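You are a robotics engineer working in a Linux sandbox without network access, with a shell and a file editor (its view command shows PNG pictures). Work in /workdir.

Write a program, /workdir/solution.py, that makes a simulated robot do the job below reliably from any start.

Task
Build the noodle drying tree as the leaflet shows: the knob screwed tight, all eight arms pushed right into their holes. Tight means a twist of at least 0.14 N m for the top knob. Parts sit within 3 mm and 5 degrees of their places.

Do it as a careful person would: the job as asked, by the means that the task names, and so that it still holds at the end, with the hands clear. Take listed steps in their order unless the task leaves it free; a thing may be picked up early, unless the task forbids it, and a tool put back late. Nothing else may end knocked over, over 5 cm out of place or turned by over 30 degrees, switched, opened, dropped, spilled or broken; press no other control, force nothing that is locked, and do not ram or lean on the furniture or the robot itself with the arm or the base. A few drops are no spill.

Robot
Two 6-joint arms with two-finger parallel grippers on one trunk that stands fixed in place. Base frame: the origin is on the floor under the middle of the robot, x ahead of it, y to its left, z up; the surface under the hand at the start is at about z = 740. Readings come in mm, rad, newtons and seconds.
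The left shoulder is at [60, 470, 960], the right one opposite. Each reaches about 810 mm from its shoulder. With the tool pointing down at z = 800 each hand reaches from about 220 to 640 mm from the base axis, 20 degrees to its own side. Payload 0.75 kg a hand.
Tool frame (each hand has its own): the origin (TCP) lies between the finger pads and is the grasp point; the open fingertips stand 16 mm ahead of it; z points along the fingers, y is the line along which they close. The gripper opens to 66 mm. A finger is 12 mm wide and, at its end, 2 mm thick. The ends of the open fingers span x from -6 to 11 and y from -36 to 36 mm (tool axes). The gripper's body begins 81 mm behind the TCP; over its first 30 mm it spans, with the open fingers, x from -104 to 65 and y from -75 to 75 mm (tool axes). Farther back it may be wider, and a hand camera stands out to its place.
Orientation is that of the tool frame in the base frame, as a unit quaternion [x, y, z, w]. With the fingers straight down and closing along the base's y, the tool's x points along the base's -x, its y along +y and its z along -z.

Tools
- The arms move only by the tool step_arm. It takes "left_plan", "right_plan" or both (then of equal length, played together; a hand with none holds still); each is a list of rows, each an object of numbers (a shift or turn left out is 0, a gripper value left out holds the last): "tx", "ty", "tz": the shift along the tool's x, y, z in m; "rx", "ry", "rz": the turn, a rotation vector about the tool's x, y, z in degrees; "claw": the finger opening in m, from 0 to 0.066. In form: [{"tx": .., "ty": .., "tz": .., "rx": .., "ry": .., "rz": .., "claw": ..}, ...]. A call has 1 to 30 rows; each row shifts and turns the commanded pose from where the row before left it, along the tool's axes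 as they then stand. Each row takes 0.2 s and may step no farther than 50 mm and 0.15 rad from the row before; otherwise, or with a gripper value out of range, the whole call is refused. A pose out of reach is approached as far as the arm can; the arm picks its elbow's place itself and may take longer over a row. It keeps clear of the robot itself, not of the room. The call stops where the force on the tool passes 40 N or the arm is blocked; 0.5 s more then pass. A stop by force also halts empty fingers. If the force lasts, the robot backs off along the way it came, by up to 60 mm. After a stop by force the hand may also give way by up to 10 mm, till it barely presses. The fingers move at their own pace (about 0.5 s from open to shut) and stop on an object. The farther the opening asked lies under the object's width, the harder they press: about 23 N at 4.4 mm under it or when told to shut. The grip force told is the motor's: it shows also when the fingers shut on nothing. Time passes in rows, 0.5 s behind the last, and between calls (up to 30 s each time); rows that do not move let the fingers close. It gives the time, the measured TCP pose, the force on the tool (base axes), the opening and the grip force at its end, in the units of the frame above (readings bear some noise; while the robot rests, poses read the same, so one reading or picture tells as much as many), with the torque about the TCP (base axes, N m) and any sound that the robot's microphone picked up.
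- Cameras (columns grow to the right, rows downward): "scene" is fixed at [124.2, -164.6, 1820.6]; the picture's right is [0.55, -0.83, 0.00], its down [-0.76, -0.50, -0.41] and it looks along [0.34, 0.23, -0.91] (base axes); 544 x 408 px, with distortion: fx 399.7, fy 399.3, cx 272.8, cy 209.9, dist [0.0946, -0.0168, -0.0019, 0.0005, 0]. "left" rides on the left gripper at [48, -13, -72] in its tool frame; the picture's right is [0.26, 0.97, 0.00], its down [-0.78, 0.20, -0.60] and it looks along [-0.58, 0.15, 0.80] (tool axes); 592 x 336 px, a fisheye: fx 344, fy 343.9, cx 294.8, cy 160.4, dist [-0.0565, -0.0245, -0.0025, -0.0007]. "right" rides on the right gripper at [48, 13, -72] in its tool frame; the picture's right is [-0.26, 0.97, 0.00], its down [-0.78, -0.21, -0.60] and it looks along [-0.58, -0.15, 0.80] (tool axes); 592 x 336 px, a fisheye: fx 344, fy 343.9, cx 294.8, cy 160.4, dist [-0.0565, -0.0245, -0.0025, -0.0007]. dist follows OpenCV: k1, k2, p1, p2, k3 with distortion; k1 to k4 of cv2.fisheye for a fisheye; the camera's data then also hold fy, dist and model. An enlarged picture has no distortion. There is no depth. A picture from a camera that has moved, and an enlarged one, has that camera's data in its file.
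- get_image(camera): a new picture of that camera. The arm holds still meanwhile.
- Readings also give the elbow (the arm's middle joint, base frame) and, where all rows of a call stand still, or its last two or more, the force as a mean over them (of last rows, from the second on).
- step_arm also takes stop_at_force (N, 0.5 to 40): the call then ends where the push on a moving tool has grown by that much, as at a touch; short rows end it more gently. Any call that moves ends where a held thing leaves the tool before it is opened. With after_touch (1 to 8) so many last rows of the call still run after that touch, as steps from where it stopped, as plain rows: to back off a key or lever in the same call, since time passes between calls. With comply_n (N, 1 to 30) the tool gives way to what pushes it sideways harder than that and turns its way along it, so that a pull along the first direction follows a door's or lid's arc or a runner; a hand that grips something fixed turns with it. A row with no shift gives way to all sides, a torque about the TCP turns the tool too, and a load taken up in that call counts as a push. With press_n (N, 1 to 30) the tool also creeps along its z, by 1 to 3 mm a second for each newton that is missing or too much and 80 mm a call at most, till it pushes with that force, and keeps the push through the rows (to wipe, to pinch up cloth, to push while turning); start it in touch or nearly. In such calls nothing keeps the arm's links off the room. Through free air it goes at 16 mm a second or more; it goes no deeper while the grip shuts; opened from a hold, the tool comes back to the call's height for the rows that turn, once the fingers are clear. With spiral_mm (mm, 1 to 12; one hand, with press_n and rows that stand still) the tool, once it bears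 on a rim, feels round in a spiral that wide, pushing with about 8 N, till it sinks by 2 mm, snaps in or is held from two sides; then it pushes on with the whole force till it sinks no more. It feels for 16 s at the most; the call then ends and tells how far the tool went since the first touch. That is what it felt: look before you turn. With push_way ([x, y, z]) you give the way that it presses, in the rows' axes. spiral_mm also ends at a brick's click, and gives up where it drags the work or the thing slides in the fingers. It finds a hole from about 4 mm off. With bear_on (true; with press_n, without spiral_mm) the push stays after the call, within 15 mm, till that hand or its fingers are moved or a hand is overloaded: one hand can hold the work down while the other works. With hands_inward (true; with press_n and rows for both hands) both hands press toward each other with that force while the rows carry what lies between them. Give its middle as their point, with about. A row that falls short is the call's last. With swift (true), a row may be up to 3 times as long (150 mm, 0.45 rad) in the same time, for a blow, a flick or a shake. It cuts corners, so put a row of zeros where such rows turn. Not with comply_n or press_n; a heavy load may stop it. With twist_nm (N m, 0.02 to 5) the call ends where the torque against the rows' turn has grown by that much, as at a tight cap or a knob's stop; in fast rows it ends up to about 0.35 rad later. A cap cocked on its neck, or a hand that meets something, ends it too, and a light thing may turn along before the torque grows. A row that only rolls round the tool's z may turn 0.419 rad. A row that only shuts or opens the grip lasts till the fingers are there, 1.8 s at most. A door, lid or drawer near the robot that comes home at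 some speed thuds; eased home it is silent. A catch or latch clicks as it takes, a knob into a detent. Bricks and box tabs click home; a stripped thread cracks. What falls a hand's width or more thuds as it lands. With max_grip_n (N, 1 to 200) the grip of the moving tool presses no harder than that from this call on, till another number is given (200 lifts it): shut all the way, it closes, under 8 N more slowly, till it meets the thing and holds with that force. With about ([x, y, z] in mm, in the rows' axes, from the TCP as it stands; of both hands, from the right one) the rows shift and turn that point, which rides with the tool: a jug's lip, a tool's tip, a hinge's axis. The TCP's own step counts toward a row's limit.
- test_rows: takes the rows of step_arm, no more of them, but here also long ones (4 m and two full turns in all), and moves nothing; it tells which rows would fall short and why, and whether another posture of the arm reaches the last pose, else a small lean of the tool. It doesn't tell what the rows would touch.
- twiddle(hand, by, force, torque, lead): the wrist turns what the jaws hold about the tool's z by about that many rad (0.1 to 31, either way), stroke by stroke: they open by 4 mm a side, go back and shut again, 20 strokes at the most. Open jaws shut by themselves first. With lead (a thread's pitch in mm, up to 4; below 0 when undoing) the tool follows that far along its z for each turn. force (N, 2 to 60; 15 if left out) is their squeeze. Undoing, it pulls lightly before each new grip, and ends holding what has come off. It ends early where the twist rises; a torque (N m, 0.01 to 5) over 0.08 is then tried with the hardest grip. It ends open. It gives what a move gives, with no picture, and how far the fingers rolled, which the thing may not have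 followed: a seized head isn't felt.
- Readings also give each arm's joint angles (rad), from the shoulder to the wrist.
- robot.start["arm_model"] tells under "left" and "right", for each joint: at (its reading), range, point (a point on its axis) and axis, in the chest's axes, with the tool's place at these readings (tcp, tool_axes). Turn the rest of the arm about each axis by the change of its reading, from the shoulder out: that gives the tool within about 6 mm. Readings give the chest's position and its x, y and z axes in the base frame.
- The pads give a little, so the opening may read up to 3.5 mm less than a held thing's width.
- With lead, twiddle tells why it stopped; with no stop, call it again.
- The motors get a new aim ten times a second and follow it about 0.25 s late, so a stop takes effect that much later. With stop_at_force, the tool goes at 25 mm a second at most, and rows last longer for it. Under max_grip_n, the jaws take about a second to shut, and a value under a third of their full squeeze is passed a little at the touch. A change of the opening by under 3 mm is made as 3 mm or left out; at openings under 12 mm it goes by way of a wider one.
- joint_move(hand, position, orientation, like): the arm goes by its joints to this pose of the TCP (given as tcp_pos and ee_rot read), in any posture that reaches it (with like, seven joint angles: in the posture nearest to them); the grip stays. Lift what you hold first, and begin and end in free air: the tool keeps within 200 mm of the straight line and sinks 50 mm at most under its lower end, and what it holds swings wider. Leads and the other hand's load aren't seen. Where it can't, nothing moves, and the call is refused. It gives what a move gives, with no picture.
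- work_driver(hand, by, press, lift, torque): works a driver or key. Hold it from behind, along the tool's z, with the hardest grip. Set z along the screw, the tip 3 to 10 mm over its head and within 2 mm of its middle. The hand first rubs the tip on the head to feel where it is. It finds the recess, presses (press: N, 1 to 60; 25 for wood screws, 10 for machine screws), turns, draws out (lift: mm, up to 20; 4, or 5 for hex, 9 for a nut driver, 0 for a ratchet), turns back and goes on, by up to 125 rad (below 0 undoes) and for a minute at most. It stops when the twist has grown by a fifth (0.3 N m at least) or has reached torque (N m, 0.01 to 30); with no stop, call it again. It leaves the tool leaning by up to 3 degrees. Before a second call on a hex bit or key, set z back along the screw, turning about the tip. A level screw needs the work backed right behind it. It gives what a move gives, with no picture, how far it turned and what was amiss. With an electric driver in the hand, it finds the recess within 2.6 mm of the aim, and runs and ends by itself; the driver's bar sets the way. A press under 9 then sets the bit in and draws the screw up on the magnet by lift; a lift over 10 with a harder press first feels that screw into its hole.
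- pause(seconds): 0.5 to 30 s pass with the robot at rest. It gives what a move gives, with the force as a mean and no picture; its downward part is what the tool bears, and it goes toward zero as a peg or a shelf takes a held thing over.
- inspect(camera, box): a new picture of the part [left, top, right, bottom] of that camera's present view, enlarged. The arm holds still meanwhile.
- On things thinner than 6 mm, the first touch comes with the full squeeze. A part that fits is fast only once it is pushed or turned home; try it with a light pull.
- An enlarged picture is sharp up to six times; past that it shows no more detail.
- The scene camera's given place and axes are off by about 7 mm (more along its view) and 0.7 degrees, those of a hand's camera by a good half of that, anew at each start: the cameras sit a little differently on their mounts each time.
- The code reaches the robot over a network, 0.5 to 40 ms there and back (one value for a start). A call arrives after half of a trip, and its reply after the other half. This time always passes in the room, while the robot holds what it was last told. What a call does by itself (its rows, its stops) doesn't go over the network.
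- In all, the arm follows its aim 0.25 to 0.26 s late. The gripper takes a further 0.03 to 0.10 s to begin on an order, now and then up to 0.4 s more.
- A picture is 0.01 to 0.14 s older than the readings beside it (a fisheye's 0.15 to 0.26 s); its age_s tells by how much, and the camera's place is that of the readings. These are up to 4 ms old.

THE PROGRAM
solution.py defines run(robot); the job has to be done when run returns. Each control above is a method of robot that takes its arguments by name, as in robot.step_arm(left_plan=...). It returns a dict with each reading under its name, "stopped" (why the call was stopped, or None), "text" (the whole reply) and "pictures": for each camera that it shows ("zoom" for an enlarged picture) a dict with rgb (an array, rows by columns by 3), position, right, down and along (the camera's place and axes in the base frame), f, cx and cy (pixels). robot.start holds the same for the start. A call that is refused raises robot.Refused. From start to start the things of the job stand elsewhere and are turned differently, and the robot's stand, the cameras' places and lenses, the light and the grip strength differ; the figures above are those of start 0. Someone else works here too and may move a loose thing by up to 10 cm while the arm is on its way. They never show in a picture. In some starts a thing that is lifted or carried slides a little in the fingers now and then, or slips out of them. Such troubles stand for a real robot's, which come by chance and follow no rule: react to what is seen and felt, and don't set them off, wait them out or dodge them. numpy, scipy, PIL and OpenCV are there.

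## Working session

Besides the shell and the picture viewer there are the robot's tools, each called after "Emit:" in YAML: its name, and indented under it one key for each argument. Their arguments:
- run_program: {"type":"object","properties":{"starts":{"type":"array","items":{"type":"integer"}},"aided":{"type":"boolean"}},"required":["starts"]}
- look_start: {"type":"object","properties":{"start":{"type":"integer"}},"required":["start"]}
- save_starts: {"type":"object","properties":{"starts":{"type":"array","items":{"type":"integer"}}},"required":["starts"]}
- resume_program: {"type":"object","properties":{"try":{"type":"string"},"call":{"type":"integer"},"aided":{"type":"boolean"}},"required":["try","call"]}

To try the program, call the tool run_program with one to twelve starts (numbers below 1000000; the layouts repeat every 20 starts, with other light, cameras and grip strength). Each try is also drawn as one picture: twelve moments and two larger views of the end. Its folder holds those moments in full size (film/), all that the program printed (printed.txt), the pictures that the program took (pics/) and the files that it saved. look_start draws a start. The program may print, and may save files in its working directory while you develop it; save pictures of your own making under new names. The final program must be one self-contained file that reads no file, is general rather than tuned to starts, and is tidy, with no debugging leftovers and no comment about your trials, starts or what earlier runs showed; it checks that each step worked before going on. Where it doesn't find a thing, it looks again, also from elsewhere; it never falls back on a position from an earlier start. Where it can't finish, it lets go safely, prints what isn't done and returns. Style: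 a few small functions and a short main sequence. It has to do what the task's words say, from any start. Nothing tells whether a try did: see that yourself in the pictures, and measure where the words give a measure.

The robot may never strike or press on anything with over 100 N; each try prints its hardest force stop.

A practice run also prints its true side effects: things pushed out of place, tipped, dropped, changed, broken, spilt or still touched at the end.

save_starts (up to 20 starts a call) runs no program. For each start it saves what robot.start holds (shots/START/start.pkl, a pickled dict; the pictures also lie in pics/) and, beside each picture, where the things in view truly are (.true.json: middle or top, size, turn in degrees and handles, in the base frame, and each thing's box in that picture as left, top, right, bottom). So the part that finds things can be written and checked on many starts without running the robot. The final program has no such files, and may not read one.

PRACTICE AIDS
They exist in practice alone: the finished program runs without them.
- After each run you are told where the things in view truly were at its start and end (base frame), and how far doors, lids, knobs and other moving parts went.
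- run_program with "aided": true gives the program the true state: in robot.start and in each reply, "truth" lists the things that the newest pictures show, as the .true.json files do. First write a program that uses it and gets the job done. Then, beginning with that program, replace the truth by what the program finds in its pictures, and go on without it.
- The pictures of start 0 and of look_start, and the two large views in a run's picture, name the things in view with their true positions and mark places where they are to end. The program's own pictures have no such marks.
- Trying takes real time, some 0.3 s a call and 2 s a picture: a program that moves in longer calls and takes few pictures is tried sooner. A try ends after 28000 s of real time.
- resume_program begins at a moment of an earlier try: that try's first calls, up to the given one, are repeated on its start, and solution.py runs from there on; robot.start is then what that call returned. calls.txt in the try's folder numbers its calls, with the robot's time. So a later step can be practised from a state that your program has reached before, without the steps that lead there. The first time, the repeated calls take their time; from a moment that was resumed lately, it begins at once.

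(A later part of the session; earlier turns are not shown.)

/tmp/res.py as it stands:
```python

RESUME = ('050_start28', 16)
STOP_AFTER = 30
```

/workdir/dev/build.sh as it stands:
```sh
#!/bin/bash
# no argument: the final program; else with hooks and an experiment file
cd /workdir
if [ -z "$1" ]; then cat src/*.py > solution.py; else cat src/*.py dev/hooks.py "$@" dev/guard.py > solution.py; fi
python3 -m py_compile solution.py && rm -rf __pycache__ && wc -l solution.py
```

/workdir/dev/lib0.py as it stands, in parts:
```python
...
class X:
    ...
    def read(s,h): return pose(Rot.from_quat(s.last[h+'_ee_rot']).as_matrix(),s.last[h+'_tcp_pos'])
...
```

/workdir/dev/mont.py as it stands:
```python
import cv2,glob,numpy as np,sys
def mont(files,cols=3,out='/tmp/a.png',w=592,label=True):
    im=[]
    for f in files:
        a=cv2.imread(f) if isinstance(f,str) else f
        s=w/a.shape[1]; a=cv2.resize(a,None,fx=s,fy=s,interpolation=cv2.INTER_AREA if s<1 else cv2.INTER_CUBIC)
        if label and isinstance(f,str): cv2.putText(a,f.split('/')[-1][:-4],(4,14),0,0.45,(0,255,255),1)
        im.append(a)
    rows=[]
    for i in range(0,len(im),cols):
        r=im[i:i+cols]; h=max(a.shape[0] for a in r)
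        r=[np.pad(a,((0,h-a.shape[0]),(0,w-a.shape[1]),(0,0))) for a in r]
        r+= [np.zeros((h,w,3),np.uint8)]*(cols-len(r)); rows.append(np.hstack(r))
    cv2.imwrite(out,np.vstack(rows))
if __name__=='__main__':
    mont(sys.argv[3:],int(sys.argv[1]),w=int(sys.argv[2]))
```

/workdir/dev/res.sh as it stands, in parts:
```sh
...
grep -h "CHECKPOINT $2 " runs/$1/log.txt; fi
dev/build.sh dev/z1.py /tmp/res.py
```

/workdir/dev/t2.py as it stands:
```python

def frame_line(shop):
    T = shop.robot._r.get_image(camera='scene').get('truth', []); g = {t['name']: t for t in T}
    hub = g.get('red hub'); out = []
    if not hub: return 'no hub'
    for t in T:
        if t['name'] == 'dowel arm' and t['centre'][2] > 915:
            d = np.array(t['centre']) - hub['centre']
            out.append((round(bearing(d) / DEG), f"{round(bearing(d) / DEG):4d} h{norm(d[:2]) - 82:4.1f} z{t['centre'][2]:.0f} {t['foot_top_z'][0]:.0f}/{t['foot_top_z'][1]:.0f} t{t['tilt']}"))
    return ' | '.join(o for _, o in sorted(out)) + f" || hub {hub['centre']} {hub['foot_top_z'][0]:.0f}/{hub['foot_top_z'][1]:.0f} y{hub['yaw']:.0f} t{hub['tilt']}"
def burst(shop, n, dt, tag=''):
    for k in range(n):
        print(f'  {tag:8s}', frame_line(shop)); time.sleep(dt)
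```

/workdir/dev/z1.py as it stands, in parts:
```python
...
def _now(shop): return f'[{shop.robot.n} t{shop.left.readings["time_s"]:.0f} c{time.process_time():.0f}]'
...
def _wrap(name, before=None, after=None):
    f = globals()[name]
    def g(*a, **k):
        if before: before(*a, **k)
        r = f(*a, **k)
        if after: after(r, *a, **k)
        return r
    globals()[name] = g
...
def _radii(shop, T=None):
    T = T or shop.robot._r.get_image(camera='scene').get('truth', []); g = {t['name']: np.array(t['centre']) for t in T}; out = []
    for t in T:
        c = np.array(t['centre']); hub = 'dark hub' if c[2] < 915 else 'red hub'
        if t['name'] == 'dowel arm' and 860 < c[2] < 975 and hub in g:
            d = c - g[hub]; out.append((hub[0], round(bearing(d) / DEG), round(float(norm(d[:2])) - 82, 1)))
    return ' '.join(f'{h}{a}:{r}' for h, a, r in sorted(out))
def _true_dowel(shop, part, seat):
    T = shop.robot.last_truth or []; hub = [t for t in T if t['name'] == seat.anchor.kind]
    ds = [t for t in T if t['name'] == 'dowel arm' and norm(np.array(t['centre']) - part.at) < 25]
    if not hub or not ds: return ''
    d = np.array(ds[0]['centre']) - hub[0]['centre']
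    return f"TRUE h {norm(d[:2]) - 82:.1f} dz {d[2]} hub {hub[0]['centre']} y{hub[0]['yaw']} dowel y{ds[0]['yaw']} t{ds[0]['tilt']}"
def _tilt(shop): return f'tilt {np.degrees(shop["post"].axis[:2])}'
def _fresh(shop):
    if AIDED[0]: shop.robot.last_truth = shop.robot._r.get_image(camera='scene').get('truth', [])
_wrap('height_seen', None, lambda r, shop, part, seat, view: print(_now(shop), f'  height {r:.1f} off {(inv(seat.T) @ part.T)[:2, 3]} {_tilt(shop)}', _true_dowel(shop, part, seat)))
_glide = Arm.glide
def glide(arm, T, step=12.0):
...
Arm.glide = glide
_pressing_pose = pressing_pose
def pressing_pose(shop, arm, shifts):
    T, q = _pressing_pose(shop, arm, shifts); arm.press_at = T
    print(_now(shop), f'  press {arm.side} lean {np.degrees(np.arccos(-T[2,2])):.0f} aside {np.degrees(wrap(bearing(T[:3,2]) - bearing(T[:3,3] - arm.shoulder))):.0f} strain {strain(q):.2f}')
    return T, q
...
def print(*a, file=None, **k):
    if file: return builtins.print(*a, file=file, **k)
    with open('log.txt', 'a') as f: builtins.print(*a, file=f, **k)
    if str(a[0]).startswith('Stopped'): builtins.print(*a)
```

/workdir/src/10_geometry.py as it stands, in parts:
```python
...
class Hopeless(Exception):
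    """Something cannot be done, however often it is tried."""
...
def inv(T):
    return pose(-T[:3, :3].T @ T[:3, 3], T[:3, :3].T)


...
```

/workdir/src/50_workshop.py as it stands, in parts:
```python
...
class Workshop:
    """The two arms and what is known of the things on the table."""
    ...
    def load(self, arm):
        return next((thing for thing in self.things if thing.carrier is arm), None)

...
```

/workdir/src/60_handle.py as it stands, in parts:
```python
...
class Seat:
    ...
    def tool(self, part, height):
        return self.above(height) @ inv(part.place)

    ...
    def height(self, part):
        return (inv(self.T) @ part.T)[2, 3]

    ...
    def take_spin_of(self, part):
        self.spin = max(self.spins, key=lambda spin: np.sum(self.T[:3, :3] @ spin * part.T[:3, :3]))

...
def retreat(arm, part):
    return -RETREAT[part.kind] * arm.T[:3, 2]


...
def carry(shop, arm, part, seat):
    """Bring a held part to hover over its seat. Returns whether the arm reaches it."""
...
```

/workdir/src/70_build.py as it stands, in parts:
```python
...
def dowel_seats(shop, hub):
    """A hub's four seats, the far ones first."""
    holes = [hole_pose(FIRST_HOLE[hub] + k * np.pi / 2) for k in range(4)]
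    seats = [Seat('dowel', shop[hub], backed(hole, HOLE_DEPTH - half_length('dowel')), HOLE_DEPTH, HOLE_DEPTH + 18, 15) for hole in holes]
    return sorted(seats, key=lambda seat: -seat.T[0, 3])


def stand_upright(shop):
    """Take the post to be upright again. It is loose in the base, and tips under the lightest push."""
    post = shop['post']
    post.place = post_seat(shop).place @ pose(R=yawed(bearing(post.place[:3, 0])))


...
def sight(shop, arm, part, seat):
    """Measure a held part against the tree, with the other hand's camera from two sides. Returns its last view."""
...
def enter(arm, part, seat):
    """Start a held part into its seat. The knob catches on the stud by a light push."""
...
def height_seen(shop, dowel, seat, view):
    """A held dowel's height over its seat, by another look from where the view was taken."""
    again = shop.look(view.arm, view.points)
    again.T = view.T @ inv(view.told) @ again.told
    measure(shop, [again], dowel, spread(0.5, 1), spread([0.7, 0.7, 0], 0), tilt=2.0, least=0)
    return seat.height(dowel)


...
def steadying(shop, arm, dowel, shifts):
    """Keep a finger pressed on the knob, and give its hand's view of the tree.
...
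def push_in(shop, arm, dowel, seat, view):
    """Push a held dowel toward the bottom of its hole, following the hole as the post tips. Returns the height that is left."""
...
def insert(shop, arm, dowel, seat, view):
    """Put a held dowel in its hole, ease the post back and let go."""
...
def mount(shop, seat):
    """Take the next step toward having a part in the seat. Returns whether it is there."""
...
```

```bash
cd /workdir; cat > /tmp/ed.py <<'EOF'
import sys
sys.path.insert(0,'dev'); from sub import sub
s = open('dev/z1.py').read()
a = s.index("_wrap('height_seen'"); b = s.index("_pressing_pose = pressing_pose")
s = s[:a] + '''def _hs(r, shop, part, seat, view):
    if FRESH: _fresh(shop)
    print(_now(shop), f'  height {r:.1f} off {(inv(seat.T) @ part.T)[:2, 3]} {_tilt(shop)}', _true_dowel(shop, part, seat), _radii(shop, shop.robot.last_truth) if FRESH else '')
FRESH = False
_wrap('height_seen', None, _hs)
''' + s[b:]
s = s.replace('def pressing_pose(shop, arm, shifts):\n    T, q = _pressing_pose(shop, arm, shifts)', 'def pressing_pose(shop, arm, *a):\n    T, q = _pressing_pose(shop, arm, *a)')
open('dev/z1.py','w').write(s)
EOF
python3 /tmp/ed.py
cat > /tmp/x.py <<'EOF'

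FRESH = True
def build(shop):
    seat = dowel_seats(shop, 'red hub')[-1]
    shop.step_no = shop.skip
    mount(shop, seat)
    arm, eye = shop.right, shop.left
    part = shop.load(arm)
    carry(shop, arm, part, seat); seat.take_spin_of(part)
    sight(shop, arm, part, seat)
    with steadying(shop, eye, part, [-(seat.height(part) + 4) * part.axis, retreat(arm, part)]) as view:
        burst(shop, 1, 0, 'pressed')
        for k in range(5):
            print('ENTRY', k)
            enter(arm, part, seat)
            h = push_in(shop, arm, part, seat, view)
            arm.glide(seat.tool(part, 25), 3)
            height_seen(shop, part, seat, view); stand_upright(shop)
        print('FINAL')
        insert(shop, arm, part, seat, view)
        burst(shop, 1, 0, 'let go')
    burst(shop, 3, 0.2, 'exit')
    for k in range(4):
        with steadying(shop, eye, part, []):
            burst(shop, 1, 0, 'pressed')
        burst(shop, 3, 0.2, 'exit')
    raise Hopeless('enough')
    yield
_build = build
def run(robot):
    try: list(_build(Workshop(robot)))
    except (Trouble, Hopeless) as t: print('Stopped', t)
EOF
dev/build.sh dev/z1.py /tmp/res.py dev/t2.py /tmp/x.py
```

```text
2293 solution.py
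```

Emit:
resume_program:
  try: "050_start28"
  call: 1342
  aided: true

```text
start 28: the program ran to its end; ended at 2709 s after 260 calls; force stops 0; side effects: none; picture: runs/064_start28/film.png
truly, at the start (base frame, mm): weighted tree base middle [488.0, -94.0, 756.0], turned -2.0 degrees; square post middle [494.0, 324.0, 765.0], turned -82.0 degrees; long sleeve middle [589.0, 242.0, 798.0], turned 173.0 degrees; dark hub middle [386.0, 245.0, 760.0], turned 158.0 degrees; short sleeve middle [593.0, 85.0, 768.0], turned -144.0 degrees; red hub middle [413.0, 141.0, 760.0], turned 156.0 degrees; thick washer middle [507.0, 193.0, 752.0], turned 90.0 degrees; dowel arm middle [532.0, -231.0, 762.0], turned -6.0 degrees; dowel arm middle [528.0, -266.0, 762.0], turned -6.0 degrees; dowel arm middle [525.0, -301.0, 762.0], turned -6.0 degrees; dowel arm middle [521.0, -336.0, 762.0], turned -6.0 degrees; dowel arm middle [517.0, -371.0, 762.0], turned -6.0 degrees; dowel arm middle [514.0, -405.0, 762.0], turned -6.0 degrees; dowel arm middle [510.0, -440.0, 762.0], turned -6.0 degrees; dowel arm middle [506.0, -475.0, 762.0], turned -6.0 degrees; top knob middle [449.0, 58.0, 762.0], turned 105.0 degrees
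truly, at the end (base frame, mm): weighted tree base middle [369.0, -75.0, 756.0], turned -1.0 degrees; long sleeve middle [369.0, -76.0, 822.0], turned -157.0 degrees; dark hub middle [370.0, -75.0, 884.0], turned 89.0 degrees; short sleeve middle [370.0, -75.0, 916.0], turned -107.0 degrees; red hub middle [370.0, -75.0, 948.0], turned 88.0 degrees; thick washer middle [369.0, -75.0, 965.0], turned 125.0 degrees; dowel arm middle [452.0, -80.0, 881.0], turned -4.0 degrees; dowel arm middle [372.0, 6.0, 881.0], turned 88.0 degrees; dowel arm middle [370.0, -157.0, 881.0], turned 91.0 degrees; dowel arm middle [288.0, -72.0, 881.0], turned -3.0 degrees; dowel arm middle [429.0, -18.0, 945.0], turned -136.0 degrees; dowel arm middle [426.0, -136.0, 945.0], turned -47.0 degrees; dowel arm middle [313.0, -15.0, 945.0], turned 133.0 degrees; dowel arm middle [310.0, -131.0, 945.0], turned 43.0 degrees; top knob middle [370.0, -76.0, 984.0], turned 32.0 degrees; dowel board middle [519.0, -353.0, 751.0], turned -96.0 degrees
Stopped enough
```

```bash
cd /workdir; sed -E 's/ hub \[.*dowel y[-0-9.]+ t[0-9]+//; s/d-[0-9]+:[-0-9.]+ d-[0-9]+:[-0-9.]+ (d[0-9]+:[-0-9.]+ ?)*//' runs/064_start28/log.txt | cut -c1-200 | grep -v "^       fit height" | head -90; grep "fit height" runs/064_start28/log.txt | head -5 | cut -c1-200; ls runs/064_start28/dbg | head -20
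```

```text
       fit locate dowel 0.87 d [-0.56  0.25  0.06] [-0.01 -0.06  0.38]
[1339 t2419 c1] locate dowel [ 514.67 -476.45  761.31] z[ 0.99 -0.11  0.  ] yaw 83.9  | TRUE dowel [506.0, -475.0, 762.0] y-6.0 t0 [758.0, 767.0]
[1339 t2419 c1] take dowel right lean 75 h 17 open 25 at [ 514.67 -476.45  761.31]
       fit take dowel 0.74 d [ 2.76 -0.97  0.39] [-0.01 -0.13  0.04]
     gap 7.8 miss [ 0.26  0.   -1.1 ] [-0.01 -0.66 -0.34]
       fit sight base 0.80 d [ 0.57  0.78 -0.06] [ 0.    0.   -0.17] | dowel 0.83 d [-1.97 -1.69  0.97] [-0.16  0.14  0.18]
[1370 t2470 c3]   press left lean 45 aside -0 strain 0.40
     pressed: before [0.05 0.19 1.63] after [ 0.68 -1.12  0.72] F [  7.3 -14.2   9.6]
       fit steadying base 0.00 d [ 0. -0.  0.] [0. 0. 0.] | knob 0.53 d [-0.  0.  0.] [ 0. -0.  0.]
  pressed  -137 h36.9 z953 947/960 t16 |  -47 h 0.8 z945 935/954 t18 |   43 h 0.1 z945 936/954 t108 |  132 h 0.1 z945 936/955 t36 || hub [369.0, -76.0, 948.0] 936/960 y88 t0
ENTRY 0
[1388 t2498 c4]   height 14.4 off [-0.46 -0.86] tilt [0.3  0.29] TRUE h 15.0 dz 1.0 r-138:15.0 r-48:0.9 r43:-1.3 r133:0.1
[1391 t2501 c4]   height 9.5 off [-0.26  0.32] tilt [0.31 0.23] TRUE h 10.0 dz 0.0 r-138:10.0 r-49:0.2 r43:-0.6 r132:0.9
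[1394 t2505 c4]   height -0.4 off [-0.28  0.62] tilt [0.33 0.15] TRUE h -0.6 dz 0.0 r-137:-0.6 r-47:0.1 r44:0.0 r134:0.8
[1397 t2509 c4]   height 25.1 off [ 0.94 -0.25] tilt [0.3  0.25] TRUE h 24.2 dz 0.0 r-138:24.2 r-47:0.8 r43:0.1 r133:0.1
ENTRY 1
[1406 t2521 c5]   height 16.0 off [ 1.25 -0.32] tilt [0.38 0.17] TRUE h 15.0 dz -1.0 r-138:15.0 r-47:0.8 r43:0.1 r133:0.1
[1409 t2524 c5]   height 13.0 off [0.05 0.88] tilt [0.42 0.18] TRUE h 12.2 dz 0.0 r-138:12.2 r-47:0.8 r44:-0.7 r133:0.8
[1412 t2528 c5]   height 4.3 off [-0.58  1.02] tilt [0.55 0.17] TRUE h 4.4 dz 1.0 r-138:4.4 r-47:0.8 r44:-0.7 r134:0.0
[1415 t2531 c5]   height -0.7 off [ 0.52 -0.26] tilt [0.96 0.37] TRUE h -0.5 dz 0.0 r-138:-0.5 r-47:0.8 r44:-0.7 r134:0.8
[1418 t2536 c5]   height 25.4 off [2.63 0.82] tilt [ 0.24 -0.07] TRUE h 25.6 dz -3.0 r-138:25.6 r-47:0.8 r44:-0.7 r133:1.5
ENTRY 2
[1425 t2545 c5]   height 17.0 off [-0.1  -0.14] tilt [ 0.3  -0.08] TRUE h 16.5 dz 0.0 r-139:16.5 r-47:1.5 r44:0.0 r133:1.5
[1428 t2548 c6]   height 14.2 off [0.46 0.51] tilt [0.41 0.11] TRUE h 14.3 dz 0.0 r-138:14.3 r-48:0.9 r43:-0.6 r133:0.8
[1431 t2551 c6]   height 9.2 off [-0.08 -0.04] tilt [ 0.16 -0.02] TRUE h 10.1 dz 0.0 r-139:10.1 r-49:1.0 r42:-1.3 r132:0.9
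[1434 t2554 c6]   height 0.9 off [0.13 0.03] tilt [0.8  0.42] TRUE h 0.9 dz 1.0 r-138:0.9 r-48:0.9 r43:-0.6 r132:1.5
[1437 t2559 c6]   height 24.9 off [ 0.27 -0.6 ] tilt [ 0.2  -0.11] TRUE h 25.0 dz -1.0 r-138:25.0 r-48:1.5 r43:0.8 r133:0.8
ENTRY 3
[1448 t2574 c6]   height 14.2 off [-0.25 -0.62] tilt [0.31 0.13] TRUE h 14.3 dz 0.0 r-138:14.3 r-49:1.0 r41:0.2 r131:1.0
[1451 t2577 c7]   height 9.1 off [ 0.64 -0.35] tilt [0.22 0.1 ] TRUE h 9.4 dz -1.0 r-139:9.4 r-50:1.7 r41:-1.2 r131:0.2
[1454 t2580 c7]   height -0.8 off [1.04 0.2 ] tilt [0.5  0.26] TRUE h -0.5 dz -1.0 r-138:-0.5 r-49:1.0 r42:0.1 r131:1.6
[1457 t2585 c7]   height 24.9 off [-0.01 -2.3 ] tilt [ 0.35 -0.03] TRUE h 25.1 dz 0.0 r-139:25.1 r-47:0.8 r44:-0.7 r133:1.5
ENTRY 4
[1465 t2596 c7]   height 15.7 off [0.32 1.01] tilt [0.46 0.04] TRUE h 16.4 dz 0.0 r-138:16.4 r-47:0.8 r44:-0.7 r134:0.8
[1468 t2598 c7]   height 10.8 off [-0.67 -0.05] tilt [ 0.37 -0.01] TRUE h 10.1 dz 1.0 r-139:10.1 r-47:0.8 r43:0.1 r133:0.8
[1471 t2602 c7]   height 1.2 off [0.53 0.91] tilt [0.75 0.03] TRUE h 1.5 dz 0.0 r-138:1.5 r-47:1.5 r45:-0.7 r135:0.7
[1474 t2605 c8]   height -0.9 off [0.82 0.55] tilt [1.11 0.57] TRUE h -0.6 dz 0.0 r-137:-0.6 r-47:1.5 r44:0.8 r134:0.8
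[1477 t2610 c8]   height 26.0 off [ 0.21 -0.69] tilt [ 0.35 -0.21] TRUE h 25.6 dz 0.0 r-138:25.6 r-47:1.5 r44:0.0 r134:0.8
FINAL
[1484 t2619 c8]   height 15.9 off [ 1.22 -1.97] tilt [ 0.45 -0.09] TRUE h 15.7 dz -1.0 r-138:15.7 r-47:0.8 r44:0.8 r133:0.8
[1487 t2622 c8]   height 11.2 off [-0.33 -0.56] tilt [ 0.48 -0.12] TRUE h 10.7 dz 0.0 r-137:10.7 r-47:1.5 r44:0.0 r133:1.5
[1490 t2626 c8]   height 1.9 off [0.07 0.26] tilt [ 0.51 -0.15] TRUE h 1.5 dz 0.0 r-137:1.5 r-46:0.8 r45:0.7 r134:0.8
[1493 t2628 c9]   height -0.6 off [0.83 0.04] tilt [1.21 0.28] TRUE h -0.6 dz 0.0 r-137:-0.6 r-47:1.5 r44:0.0 r134:0.8
  let go   -137 h 0.1 z945 936/954 t17 |  -47 h 0.8 z945 935/954 t18 |   44 h 0.0 z945 936/954 t108 |  134 h 0.8 z945 935/955 t36 || hub [370.0, -75.0, 948.0] 936/960 y88 t0
  exit     -137 h 0.1 z945 936/954 t18 |  -47 h 0.8 z945 935/954 t18 |   44 h 0.0 z945 936/954 t108 |  134 h 0.8 z945 935/955 t36 || hub [370.0, -75.0, 948.0] 936/960 y88 t0
  exit     -137 h 0.1 z945 936/954 t18 |  -47 h 0.8 z945 935/954 t18 |   44 h 0.0 z945 936/954 t108 |  134 h 0.8 z945 935/955 t36 || hub [370.0, -75.0, 948.0] 936/960 y88 t0
  exit     -137 h 0.1 z945 936/954 t18 |  -47 h 0.8 z945 935/954 t18 |   44 h 0.0 z945 936/954 t108 |  134 h 0.8 z945 935/955 t36 || hub [370.0, -75.0, 948.0] 936/960 y88 t0
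[1499 t2638 c9]   press left lean 45 aside -0 strain 0.40
     pressed: before [-0.41 -0.17  2.97] after [ 0.58 -1.    0.81] F [  8.6 -13.2   9.7]
       fit steadying base 0.00 d [ 0. -0.  0.] [0. 0. 0.] | knob 0.44 d [0. 0. 0.] [0. 0. 0.]
  pressed  -137 h 0.1 z945 936/954 t18 |  -47 h 0.8 z945 935/954 t18 |   44 h 0.0 z945 936/954 t108 |  134 h 0.8 z945 935/955 t36 || hub [370.0, -75.0, 948.0] 936/960 y88 t0
  exit     -137 h 0.1 z945 936/954 t18 |  -47 h 0.8 z945 935/954 t18 |   44 h 0.0 z945 936/954 t108 |  134 h 0.8 z945 935/955 t36 || hub [370.0, -75.0, 948.0] 936/960 y88 t0
  exit     -137 h 0.1 z945 936/954 t18 |  -47 h 0.8 z945 935/954 t18 |   44 h 0.0 z945 936/954 t108 |  134 h 0.8 z945 935/955 t36 || hub [370.0, -75.0, 948.0] 936/960 y88 t0
  exit     -137 h 0.1 z945 936/954 t18 |  -47 h 0.8 z945 935/954 t18 |   44 h 0.0 z945 936/954 t108 |  134 h 0.8 z945 935/955 t36 || hub [370.0, -75.0, 948.0] 936/960 y88 t0
[1512 t2657 c9]   press left lean 45 aside -0 strain 0.40
     pressed: before [-0.3   0.08  1.87] after [ 2.02 -0.55  0.88] F [  8.9 -13.3   9.8]
       fit steadying base 0.00 d [ 0. -0.  0.] [0. 0. 0.] | knob 0.40 d [0. 0. 0.] [0. 0. 0.]
  pressed  -137 h 0.1 z945 936/954 t18 |  -47 h 0.8 z945 935/954 t18 |   44 h 0.0 z945 936/954 t108 |  134 h 0.8 z945 935/955 t36 || hub [370.0, -75.0, 948.0] 936/960 y88 t0
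  exit     -137 h 0.1 z945 936/954 t18 |  -47 h 0.8 z945 935/954 t18 |   44 h 0.0 z945 936/954 t108 |  134 h 0.8 z945 935/955 t36 || hub [370.0, -75.0, 948.0] 936/960 y88 t0
  exit     -137 h 0.1 z945 936/954 t18 |  -47 h 0.8 z945 935/954 t18 |   44 h 0.0 z945 936/954 t108 |  134 h 0.8 z945 935/955 t36 || hub [370.0, -75.0, 948.0] 936/960 y88 t0
  exit     -137 h 0.1 z945 936/954 t18 |  -47 h 0.8 z945 935/954 t18 |   44 h 0.0 z945 936/954 t108 |  134 h 0.8 z945 935/955 t36 || hub [370.0, -75.0, 948.0] 936/960 y88 t0
[1524 t2675 c9]   press left lean 45 aside -0 strain 0.40
     pressed: before [-0.06 -0.15  2.73] after [ 0.97 -1.63  1.25] F [  9.5 -13.3   9.1]
       fit steadying base 0.00 d [ 0. -0.  0.] [0. 0. 0.] | knob 0.42 d [0. 0. 0.] [0. 0. 0.]
  pressed  -137 h 0.1 z945 936/954 t18 |  -47 h 0.8 z945 935/954 t18 |   44 h 0.0 z945 936/954 t108 |  134 h 0.8 z945 935/955 t36 || hub [370.0, -75.0, 948.0] 936/960 y88 t0
  exit     -137 h 0.1 z945 936/954 t18 |  -47 h 0.8 z945 935/954 t18 |   44 h 0.0 z945 936/954 t108 |  134 h 0.8 z945 935/955 t36 || hub [370.0, -75.0, 948.0] 936/960 y88 t0
  exit     -137 h 0.1 z945 936/954 t18 |  -47 h 0.8 z945 935/954 t18 |   44 h 0.0 z945 936/954 t108 |  134 h 0.8 z945 935/955 t36 || hub [370.0, -75.0, 948.0] 936/960 y88 t0
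  exit     -137 h 0.1 z945 936/954 t18 |  -47 h 0.8 z945 935/954 t18 |   44 h 0.0 z945 936/954 t108 |  134 h 0.8 z945 935/955 t36 || hub [370.0, -75.0, 948.0] 936/960 y88 t0
[1535 t2691 c9]   press left lean 45 aside -0 strain 0.40
     pressed: before [0.23 0.34 1.49] after [ 1.39 -1.1   0.83] F [  6.9 -12.7   9.1]
       fit steadying base 0.00 d [ 0. -0.  0.] [0. 0. 0.] | knob 0.42 d [0. 0. 0.] [0. 0. 0.]
  pressed  -137 h 0.1 z945 936/954 t18 |  -47 h 0.8 z945 935/954 t18 |   44 h 0.0 z945 936/954 t108 |  134 h 0.8 z945 935/955 t36 || hub [370.0, -75.0, 948.0] 936/960 y88 t0
  exit     -137 h 0.1 z945 936/954 t18 |  -47 h 0.8 z945 935/954 t18 |   44 h 0.0 z945 936/954 t108 |  134 h 0.8 z945 935/955 t36 || hub [370.0, -75.0, 948.0] 936/960 y88 t0
  exit     -137 h 0.1 z945 936/954 t18 |  -47 h 0.8 z945 935/954 t18 |   44 h 0.0 z945 936/954 t108 |  134 h 0.8 z945 935/955 t36 || hub [370.0, -75.0, 948.0] 936/960 y88 t0
  exit     -137 h 0.1 z945 936/954 t18 |  -47 h 0.8 z945 935/954 t18 |   44 h 0.0 z945 936/954 t108 |  134 h 0.8 z945 935/955 t36 || hub [370.0, -75.0, 948.0] 936/960 y88 t0
Stopped enough
       fit height_seen base 0.00 d [-0.27  0.03 -0.  ] [ 0. -0.  0.] | dowel 0.00 d [ 0.  0. -0.] [-0.  0. -0.]
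       fit height_seen base 0.00 d [-0.04  0.05  0.  ] [0. 0. 0.] | dowel 0.00 d [ 0. -0.  0.] [-0.  0.  0.]
       fit height_seen base 0.00 d [-0.05  0.07  0.  ] [0. 0. 0.] | dowel 0.00 d [-0. -0.  0.] [-0. -0. -0.]
       fit height_seen base 0.00 d [-0.31 -0.03  0.  ] [0. 0. 0.] | dowel 0.00 d [ 0.  0. -0.] [-0. -0. -0.]
       fit height_seen base 0.00 d [-0.1   0.05  0.  ] [0. 0. 0.] | dowel 0.00 d [ 0.  0. -0.] [ 0. -0.  0.]
1339_0_locate.jpg
1344_0_take.jpg
1370_0_sight.jpg
1370_1_sight.jpg
1370_2_sight.jpg
1380_0_steadying.jpg
1388_0_height_seen.jpg
1391_0_height_seen.jpg
1394_0_height_seen.jpg
1397_0_height_seen.jpg
1406_0_height_seen.jpg
1409_0_height_seen.jpg
1412_0_height_seen.jpg
1415_0_height_seen.jpg
1418_0_height_seen.jpg
1425_0_height_seen.jpg
1428_0_height_seen.jpg
1431_0_height_seen.jpg
1434_0_height_seen.jpg
1437_0_height_seen.jpg
```

```bash
cd /workdir; python3 dev/mont.py 2 592 runs/064_start28/dbg/1380_0_steadying.jpg runs/064_start28/dbg/1474_0_height_seen.jpg
```

```text
(no output)
```

View /tmp/a.png

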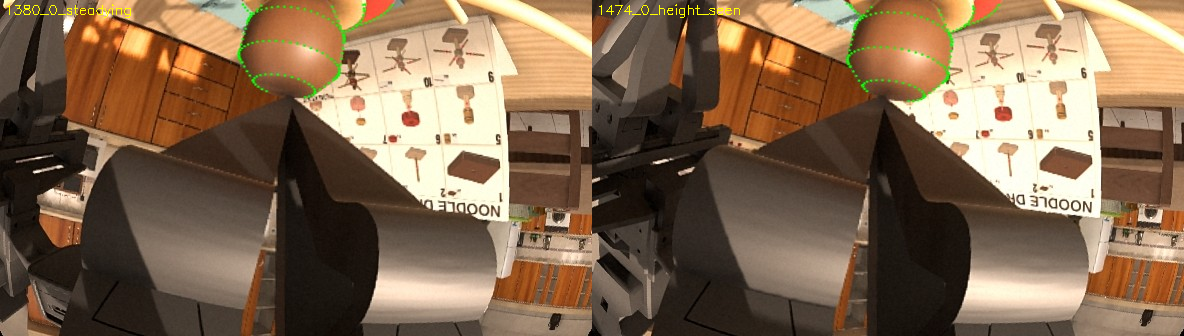

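```bash
cd /workdir; sed -n '/^class Solid/,$p' src/10_geometry.py; sed -n '76,106p;151,189p' src/30_vision.py
```

```text
class Solid:
    """A convex body, as bounding planes and as points on its surface."""

    def __init__(self, corners):
        self.corners = np.array(corners, float)
        self.hull = ConvexHull(self.corners)
        self.planes = np.unique(self.hull.equations.round(4), axis=0)
        self.middle = self.corners.mean(0)
        self.radius = norm(self.corners - self.middle).max()

    @cached_property
    def skin(self):
        points, step = [], max(5.0, self.radius / 12)
        for a, b, c in self.corners[self.hull.simplices]:
            n = int(max(norm(a - b), norm(b - c), norm(c - a)) / step) + 1
            points += [a + (b - a) * i / n + (c - a) * j / n for i in range(n + 1) for j in range(n + 1 - i)]
        points = np.vstack([self.corners, points])
        return points[np.unique(np.round(points / step), axis=0, return_index=True)[1]]

    def heights(self, points):
        return points @ self.planes[:, :3].T + self.planes[:, 3]

    def hides(self, eye, points):
        ways, middle = unit(points - eye), self.middle - eye
        if not len(points) or middle @ middle - np.max(ways @ middle, initial=0) ** 2 > self.radius ** 2:
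            return np.zeros(len(points), bool)
        a, b = self.heights(points) + 0.1, self.heights(eye) + 0.1
        cut = a / (a - b + 1e-12)
        enters = np.where(a > 0, np.where(b > 0, 2, cut), 0).max(1)
        return enters < np.where((a <= 0) & (b > 0), cut, 1).min(1)


class Shape:
    """Straight edges, rings and round walls that show in pictures, and solids that hide them."""

    def __init__(self, lines=(), rings=(), walls=(), solids=()):
        self.lines, self.rings, self.walls, self.solids = list(lines), list(rings), list(walls), list(solids)

    def __add__(self, other):
        return Shape(self.lines + other.lines, self.rings + other.rings,
                     self.walls + other.walls, self.solids + other.solids)

    def bulk(self):
        return Shape(solids=self.solids)

    @cached_property
    def corners(self):
        return np.vstack([solid.corners for solid in self.solids])

    @cached_property
    def skin(self):
        return np.vstack([solid.skin for solid in self.solids])

    def outline(self, eye, step):
        """Points on the edges as seen from eye, and the edges' directions there."""
        lines, limbs = list(self.lines), []
        for z0, r0, z1, r1 in self.walls:
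            cosine = (r0 - (r0 - r1) / (z1 - z0) * (eye[2] - z0)) / (norm(eye[:2]) + 1e-9)
            limb = np.arccos(np.clip(cosine, -1, 1))
            if limbs and limbs[-1][0] == (z0, r0) and abs(limb - limbs[-1][1]) > 0.01:
                arc = np.linspace(limbs[-1][1], limb, int(abs(limb - limbs[-1][1]) * 8) + 2)
                spans = [[(a, z0, r0), (b, z0, r0)] for a, b in zip(arc, arc[1:])]
            else:
                spans = []
            spans += [[(limb, z0, r0), (limb, z1, r1)]] * int(abs(cosine) < 1)
            lines += [[yawed(bearing(eye) + side * a) @ [r, 0, z] for a, z, r in span] for span in spans for side in (1, -1)]
            limbs.append(((z1, r1), limb))
        points, ways = [np.zeros((0, 3))], [np.zeros((0, 3))]
        for a, b in np.reshape(np.array(lines, float), (-1, 2, 3)):
            n = int(np.clip(norm(b - a) / step, 1, 250))
            points.append(a + (b - a) * (np.arange(n)[:, None] + 0.5) / n)
            ways.append(np.tile(unit(b - a), (n, 1)))
        for T, r in self.rings:
            a = np.linspace(0, 2 * np.pi, int(np.clip(2 * np.pi * r / step, 10, 250)), endpoint=False)
            points.append(apply(T, np.c_[r * np.cos(a), r * np.sin(a), 0 * a]))
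            ways.append(np.c_[-np.sin(a), np.cos(a), 0 * a] @ T[:3, :3].T)
        return np.vstack(points), np.vstack(ways)

    def distance(self, points):
        """How near the points come to the solids; below zero inside, never overrated."""
        least = 40.0
        for solid in self.solids:
            away = points - solid.middle
            near = points[np.einsum('ij,ij->i', away, away) < (solid.radius + max(least, 0)) ** 2]
            if len(near):
                least = min(least, solid.heights(near).max(1).min())
        return least


def box(xs, ys, zs):
    return Shape(solids=[Solid(list(itertools.product(xs, ys, zs)))])


def frame(width, depth, z):
    corners = np.array([[1, 1, 1], [-1, 1, 1], [-1, -1, 1], [1, -1, 1]]) * [width / 2, depth / 2, z]
    return Shape([(corners[i - 1], corners[i]) for i in range(4)])


def block(width, depth, z0, z1):
    low, high = frame(width, depth, z0), frame(width, depth, z1)
    uprights = Shape([(a[0], b[0]) for a, b in zip(low.lines, high.lines)])
    return low + high + uprights + box((-width / 2, width / 2), (-depth / 2, depth / 2), (z0, z1))


def rings(*levels):
    return Shape(rings=[(pose([0, 0, z]), r) for z, r in levels])


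def turned(*profile):
    """A round body from its (z, radius) profile, without rims."""
    a = np.linspace(0, 2 * np.pi, 32, endpoint=False)
    corners = np.vstack([np.c_[r * np.cos(a), r * np.sin(a), z + 0 * a] for z, r in profile])
    return Shape(walls=[p + q for p, q in zip(profile, profile[1:])], solids=[Solid(corners)])


def drum(height, radius):
    profile = (-height / 2, radius), (height / 2, radius)
    return turned(*profile) + rings(*profile)

    def outline(self, shape, M, others=(), step=4.0):
        """The visible edge points of a shape at M (camera frame), their pixels and normals."""
        eye = inv(M)[:3, 3]
        points, ways = shape.outline(eye, step * max(norm(eye), 70) / self.f[0])
        seen = apply(M, points)
        keep = (seen[:, 2] > 15) & self.shows(self.pixels(seen))
        for other, N in [(shape, M), *others, *(self.screens if shape.solids else ())]:
            if other.solids and keep.any():
                N = inv(N)
                for solid in other.solids:
                    keep[keep] = ~solid.hides(N[:3, 3], apply(N, seen[keep]))
        pixels = self.pixels(seen[keep])
        along = unit(self.pixels(seen[keep] + 0.1 * ways[keep] @ M[:3, :3].T) - pixels + 1e-9)
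        return points[keep], pixels, along[:, ::-1] * [1, -1]

    def edges_near(self, pixels, normals, reach):
        """The four strongest edges across each outline point: their offsets and how sure they are."""
        steps = np.arange(-np.ceil(reach) - 2, np.ceil(reach) + 3)
        line = pixels[:, None] + normals[:, None] * steps[:, None]
        along = normals[:, None, ::-1] * [1, -1]
        profile = sum(cv2.remap(self.lab, np.float32(line + side * along), None, cv2.INTER_LINEAR,
                                borderMode=cv2.BORDER_REPLICATE) for side in (-1.5, 0, 1.5)) / 3
        slope = norm(profile[:, 2:] - profile[:, :-2]) / 2
        a, b, c = slope[:, :-2], slope[:, 1:-1], slope[:, 2:]
        peaks = np.where((b >= a) & (b > c), b, 0)
        offsets = steps[2:-2] + np.clip(0.5 * (a - c) / np.minimum(a - 2 * b + c, -1e-6), -0.5, 0.5)
        best = np.argsort(-peaks, 1)[:, :4]
        peaks = np.take_along_axis(peaks, best, 1)
        sure = peaks ** 2 / (peaks ** 2 + 1.2 ** 2) * np.sqrt(peaks / (peaks[:, :1] + 1e-6))
        return np.take_along_axis(offsets, best, 1), sure

def fit(pairs, model, spread, reaches, x=None):
    """Fit parameters x, each known beforehand to its spread, so that outlines lie on edges.

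    pairs holds (view, shape), and model(x) gives each shape's pose in its view's frame.
    Returns x and, for each pair, the share of its outline that found an edge and the outline's length.
    """
    spread = np.asarray(spread, float)
    x = np.zeros(len(spread)) if x is None else np.array(x, float)
    found, count = np.zeros(len(pairs)), np.zeros(len(pairs))
    for reach in reaches:
        poses, seen = model(x), []
        for i, (view, shape) in enumerate(pairs):
            others = [(s, N) for k, ((v, s), N) in enumerate(zip(pairs, poses)) if v is view and k != i and shape.solids]
            points, pixels, normals = view.outline(shape, poses[i], others)
            if len(points):
                seen.append((i, points, pixels, normals, *view.edges_near(pixels, normals, reach)))
        if not seen:
            break
        offsets, sure = (np.vstack([s[k] for s in seen]) for k in (4, 5))
        slopes = []
        for step in np.diag(spread) * 1e-4:
            moved = model(x + step) if step.max() > 1e-9 else poses
            slopes.append(np.concatenate([
                np.zeros(len(points)) if np.array_equal(moved[i], poses[i])
                else np.sum((pairs[i][0].pixels(apply(moved[i], points)) - pixels) * normals, 1) * 1e4
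                for i, points, pixels, normals, _, _ in seen]))
        J, start = np.transpose(slopes), x
        owner = np.concatenate([np.full(len(s[1]), s[0]) for s in seen])
        count = np.bincount(owner, minlength=len(pairs))
        bias = (count * [(EDGE_BIAS * view.f[0] / max(norm(M[:3, 3]), 70)) ** 2 for (view, _), M in zip(pairs, poses)])[owner, None]
        for width in reach * np.array([0.6, 0.5, 0.4, 0.35, 0.3, 0.3]):
            miss = offsets - (J @ ((x - start) / spread))[:, None]
            likely = sure * np.exp(-0.5 * (miss / width) ** 2)
            weight = likely / (likely.sum(1, keepdims=True) + 0.15) / (2 * width ** 2 + bias)
            x = x + spread * np.linalg.solve((J.T * weight.sum(1)) @ J + np.eye(len(x)),
                                             J.T @ (weight * miss).sum(1) - x / spread)
        found = np.bincount(owner, likely.max(1), len(pairs)) / np.maximum(count, 1)
    return x, found, count
```

```bash
cd /workdir; cat src/55_search.py
```

```text
# ---------------------------------------------------------------- looking for things

FLIP = pose(R=turn([np.pi, 0, 0]))
LYING = turn([0, np.pi / 2, 0])
KIT = {'post': 1, 'red hub': 1, 'dark hub': 1, 'long sleeve': 1, 'washer': 1, 'short sleeve': 1, 'knob': 1, 'dowel': 8}
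SLABS = 'parts board', 'dowel board', 'base'
REDNESS = {'red hub': (0.55, 2), 'dark hub': (0.1, 0.55), 'knob': (0.15, 0.6), 'washer': (-0.1, 0.5)}


def spot_slab(views, kind, low, high, yaws):
    """The pose of a board or the base, found by its being bluer or redder than the table on all four sides."""
    width, depth, height = np.ptp(SHAPES[kind].solids[0].corners, axis=0)
    plan = Plan(views, low, high, TABLE + height, 6)
    tint = plan.tint(RED, GREEN) if kind == 'base' else plan.tint(BLUE, RED)
    edges, options = plan.rises(tint.clip(np.median(tint[plan.cover > 0.05]))), []
    sides = [Shape([line]).outline(UP, 6) for line in frame(width, depth, 0).lines]
    for R in map(yawed, yaws):
        scores = np.prod([plan.scores(edges, points @ R.T, ways @ R.T).clip(0) + 0.05 for points, ways in sides], 0)
        options.append((scores.max(), R, plan.points.reshape(-1, 3)[scores.argmax()]))
    _, R, (x, y, _) = max(options, key=lambda option: option[0])
    return pose([x, y, TABLE + half_length(kind)], R)


def ways_to_rest(kind):
    """A part's axes at rest, the height of what it rests on, and the yaws in degrees that differ from above."""
    if kind in ('post', 'dowel'):
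        return [(LYING, height, range(0, 180, 3)) for height in (4, 18)]
    return [(np.eye(3), 4, range(0, 90, 15) if 'hub' in kind else [0])] + [(LYING, 4, range(0, 180, 12))] * (kind != 'washer')


def from_above(shape, R):
    eye = 400 * R[2]
    points, ways = shape.outline(eye, 3)
    seen = ~np.any([solid.hides(eye, points) for solid in shape.solids], 0)
    return points[seen] @ R.T, ways[seen] @ R.T


def guesses(shop, views, kind, centre, radius):
    """Poses at which a part's outline shows all round from above, and its colour too."""
    known = [(t.shape, t.T) for t in shop.things if 'board' not in t.kind]
    for R, height, yaws in ways_to_rest(kind):
        points, ways = from_above(SHAPES[kind], R)
        z, rim = TABLE + height - (SHAPES[kind].corners @ R[2]).min(), radius + norm(points).max()
        plan = Plan(views, centre - rim, centre + rim, z + np.median(points[:, 2]), 2.5, known)
        (least, most), redness = REDNESS.get(kind, (0.0, 0.6)), cv2.blur(plan.tint(RED, GREEN), (5, 5))
        possible = (redness > least) & (redness < most) & (shop.room_at(plan.points, []) > 0)
        for point in shop.ruled_out.get(kind, []):
            possible &= level_span(plan.points, point) > 15
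        sides = [np.cos(bearing((points / np.ptp(points, axis=0).clip(1)).T) - k * np.pi / 2) > 0.7 for k in range(4)]
        scores = possible * np.array([np.prod([plan.scores(plan.edges, points[s] @ Y.T, ways[s] @ Y.T) for s in sides], 0)
                                      for Y in map(yawed, np.radians(yaws))])
        for _ in range(3):
            k, row, column = np.unravel_index(scores.argmax(), scores.shape)
            if scores.max() > 0.1 ** 4:
                yield pose([*plan.points[row, column, :2], z], yawed(yaws[k] * DEG) @ R)
            scores[:, norm(plan.points - plan.points[row, column]) < 25] = 0


def best_views(views, point):
    def merit(view):
        pixel = view.pixels_of(point)
        return (view.shows(pixel, 20) and view.clear[int(pixel[1]), int(pixel[0])]) / norm(point - view.T[:3, 3])
    return [view for view in sorted(views, key=merit, reverse=True)[:6] if merit(view)]


def agreement(shop, views, thing, play, reach=6.0):
    """Fit one thing to the views. Enlarged ones show more than their cameras' places are known to, so these may sway."""
    views = [copy(view) for view in views]
    return shop.refine(views, {thing: play}, [view for view in views if view.model is None and len(views) > 1], reach)[thing]


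def likeliest(shop, views, part, poses, play, reach=6.0):
    """Fit a part from the one of these poses that the views bear out best. Returns how well they do."""
    options = []
    for part.T in poses:
        options.append((shop.refine(views, {part: play}, reach=reach)[part], part.T))
    share, part.T = max(options, key=lambda option: option[0])
    return share


def best_fit(shop, views, kind, poses, least):
    """A part at the one of these poses that the views bear out best, or None."""
    options = [(least, None)]
    for T in poses:
        part, near = Thing(kind, T, sure=False), best_views(views, T[:3, 3])
        if len(near) > 1:
            options.append((agreement(shop, near, part, spread(4, [6, 6, 15])), part))
    return max(options, key=lambda option: option[0])[1]


def spot(shop, views, kind, poses, least):
    """Add the part that is at one of these poses, if any is. The knob's and the post's ends take a second look."""
    part = best_fit(shop, views, kind, poses, least)
    if part and kind == 'knob':
        axes = [np.eye(3), FLIP[:3, :3]] + [yawed(k * np.pi / 5) @ LYING for k in range(10)]
        part = best_fit(shop, views, kind, [pose(part.at, R) for R in axes], 0)
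    if part and kind == 'post':
        part = best_fit(shop, views, kind, [backed(part.T, s) @ end for s in range(-48, 49, 8) for end in (np.eye(4), FLIP)], 0)
    if part:
        part.level_out(np.pi if kind == 'knob' else 4 * DEG)
        shop.things.append(part)
    return part


def confirm(shop, views, thing, least=0.33, reach=6.0):
    """Refine the pose of a thing that lies still, if the views show it there."""
    T = thing.T
    if agreement(shop, views, thing, spread([4, 4, 0.8], [0.7, 0.7, 5]), reach) < least:
        thing.T = T
        return False
    thing.level_out(np.pi if thing.kind == 'knob' else 4 * DEG)
    return True


def sweep(shop, centre):
    """Views of the table all round a point."""
    arm, views = shop.nearest_first(centre)[0], []
    shop.park(shop.partner(arm))
    for shift in (-130, -130), (100, -130), (200, 0), (100, 130), (-130, 130), (-50, 0):
        with suppress(Trouble):
            shop.watch(arm, [np.r_[centre[:2] + shift, TABLE]], 0, 65, 380, shop.things)
            views.append(shop.look(arm))
    return views


def follow_up(shop, views, slab):
    """Find a board or the base again after it has been moved. Returns whether the views show it."""
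    T = slab.T
    slab.T = spot_slab(views, slab.kind, slab.at - 260, slab.at + 260, bearing(T[:3, 0]) + np.arange(-44, 45, 2) * DEG)
    found = confirm(shop, views, slab)
    slab.T = slab.T if found else T
    return found


def take_stock(shop, views, centre):
    """Check the loose things that the views show, then look in them for the parts that are missing.

    A part that shows neither at its old place nor elsewhere is left to a closer look.
    """
    doubted = []
    for thing in shop.loose():
        near = best_views(views, thing.at)
        if len(near) < 2 or confirm(shop, near, thing):
            continue
        if thing.kind in SLABS:
            follow_up(shop, views, thing)
        else:
            shop.things.remove(thing)
            doubted.append(thing)
    for kind, count in KIT.items():
        for _ in range(count - len(shop.all(kind))):
            spot(shop, views, kind, guesses(shop, views, kind, centre, 270), 0.35)
    for part in doubted:
        if len(shop.all(part.kind)) < KIT[part.kind] and all(norm(part.at - other.at) > 15 for other in shop.things):
            shop.things.append(part)


def locate_base(shop):
    """Look at the base, and search for it if it is not there."""
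    base = shop['base']
    arm = min(shop.nearest_first(base.at), key=lambda arm: shop.load(arm) is not None)
    shop.park(shop.partner(arm))
    shop.watch(arm, [base.at], 0, 55, 330, shop.things)
    if not confirm(shop, [shop.look(arm, base.corners)], base, 0.5, 10) and not follow_up(shop, sweep(shop, base.at), base):
        raise Trouble('the base is not seen')


def locate(shop, part):
    """Look closely at a loose part, from three sides if need be. Returns the part as it lies there, or None."""
    arm, views = shop.nearest_first(part.at)[0], []
    shop.park(shop.partner(arm))
    for azimuth, dip in (0, 60), (45, 45), (-45, 45):
        with suppress(Trouble):
            shop.watch(arm, [part.at], azimuth, dip, 190 + part.shape.solids[0].radius, [part], views)
            views.append(shop.look(arm, np.vstack([part.corners, around(part.at, 55)])))
            if part.sure and confirm(shop, views, part, 0.4):
                return part
    if len(views) < 2 and part.sure:
        raise Trouble(f'no good look at the {part.kind}')
    shop.things.remove(part)
    seen = spot(shop, views, part.kind, [part.T, *guesses(shop, views, part.kind, part.at, 30)], 0.3)
    if seen:
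        seen.sure = True
    elif part.sure:
        shop.last_seen = [part.at]
    else:
        shop.ruled_out.setdefault(part.kind, []).append(part.at)
    return seen


def find(shop, kind):
    """A loose part of that kind: one that is known, else one near the last place, else one anywhere on the table."""
    def known():
        parts = sorted((part for part in shop.loose() if part.kind == kind), key=lambda part: (part.attempts // 2, not part.sure, -part.at[1]))
        return locate(shop, parts[0]) if parts else None

    if part := known():
        return part
    near = shop.table_edge + 150
    for centre in shop.last_seen + [(near, 0), (near, 320), (near, -320), (near + 220, 320), (near + 180, 0)]:
        centre = np.r_[centre[:2], TABLE]
        views = sweep(shop, centre)
        for _ in range(2):
            take_stock(shop, views, centre)
            if part := known():
                return part
    raise Hopeless(f'found no {kind} on the table')
```

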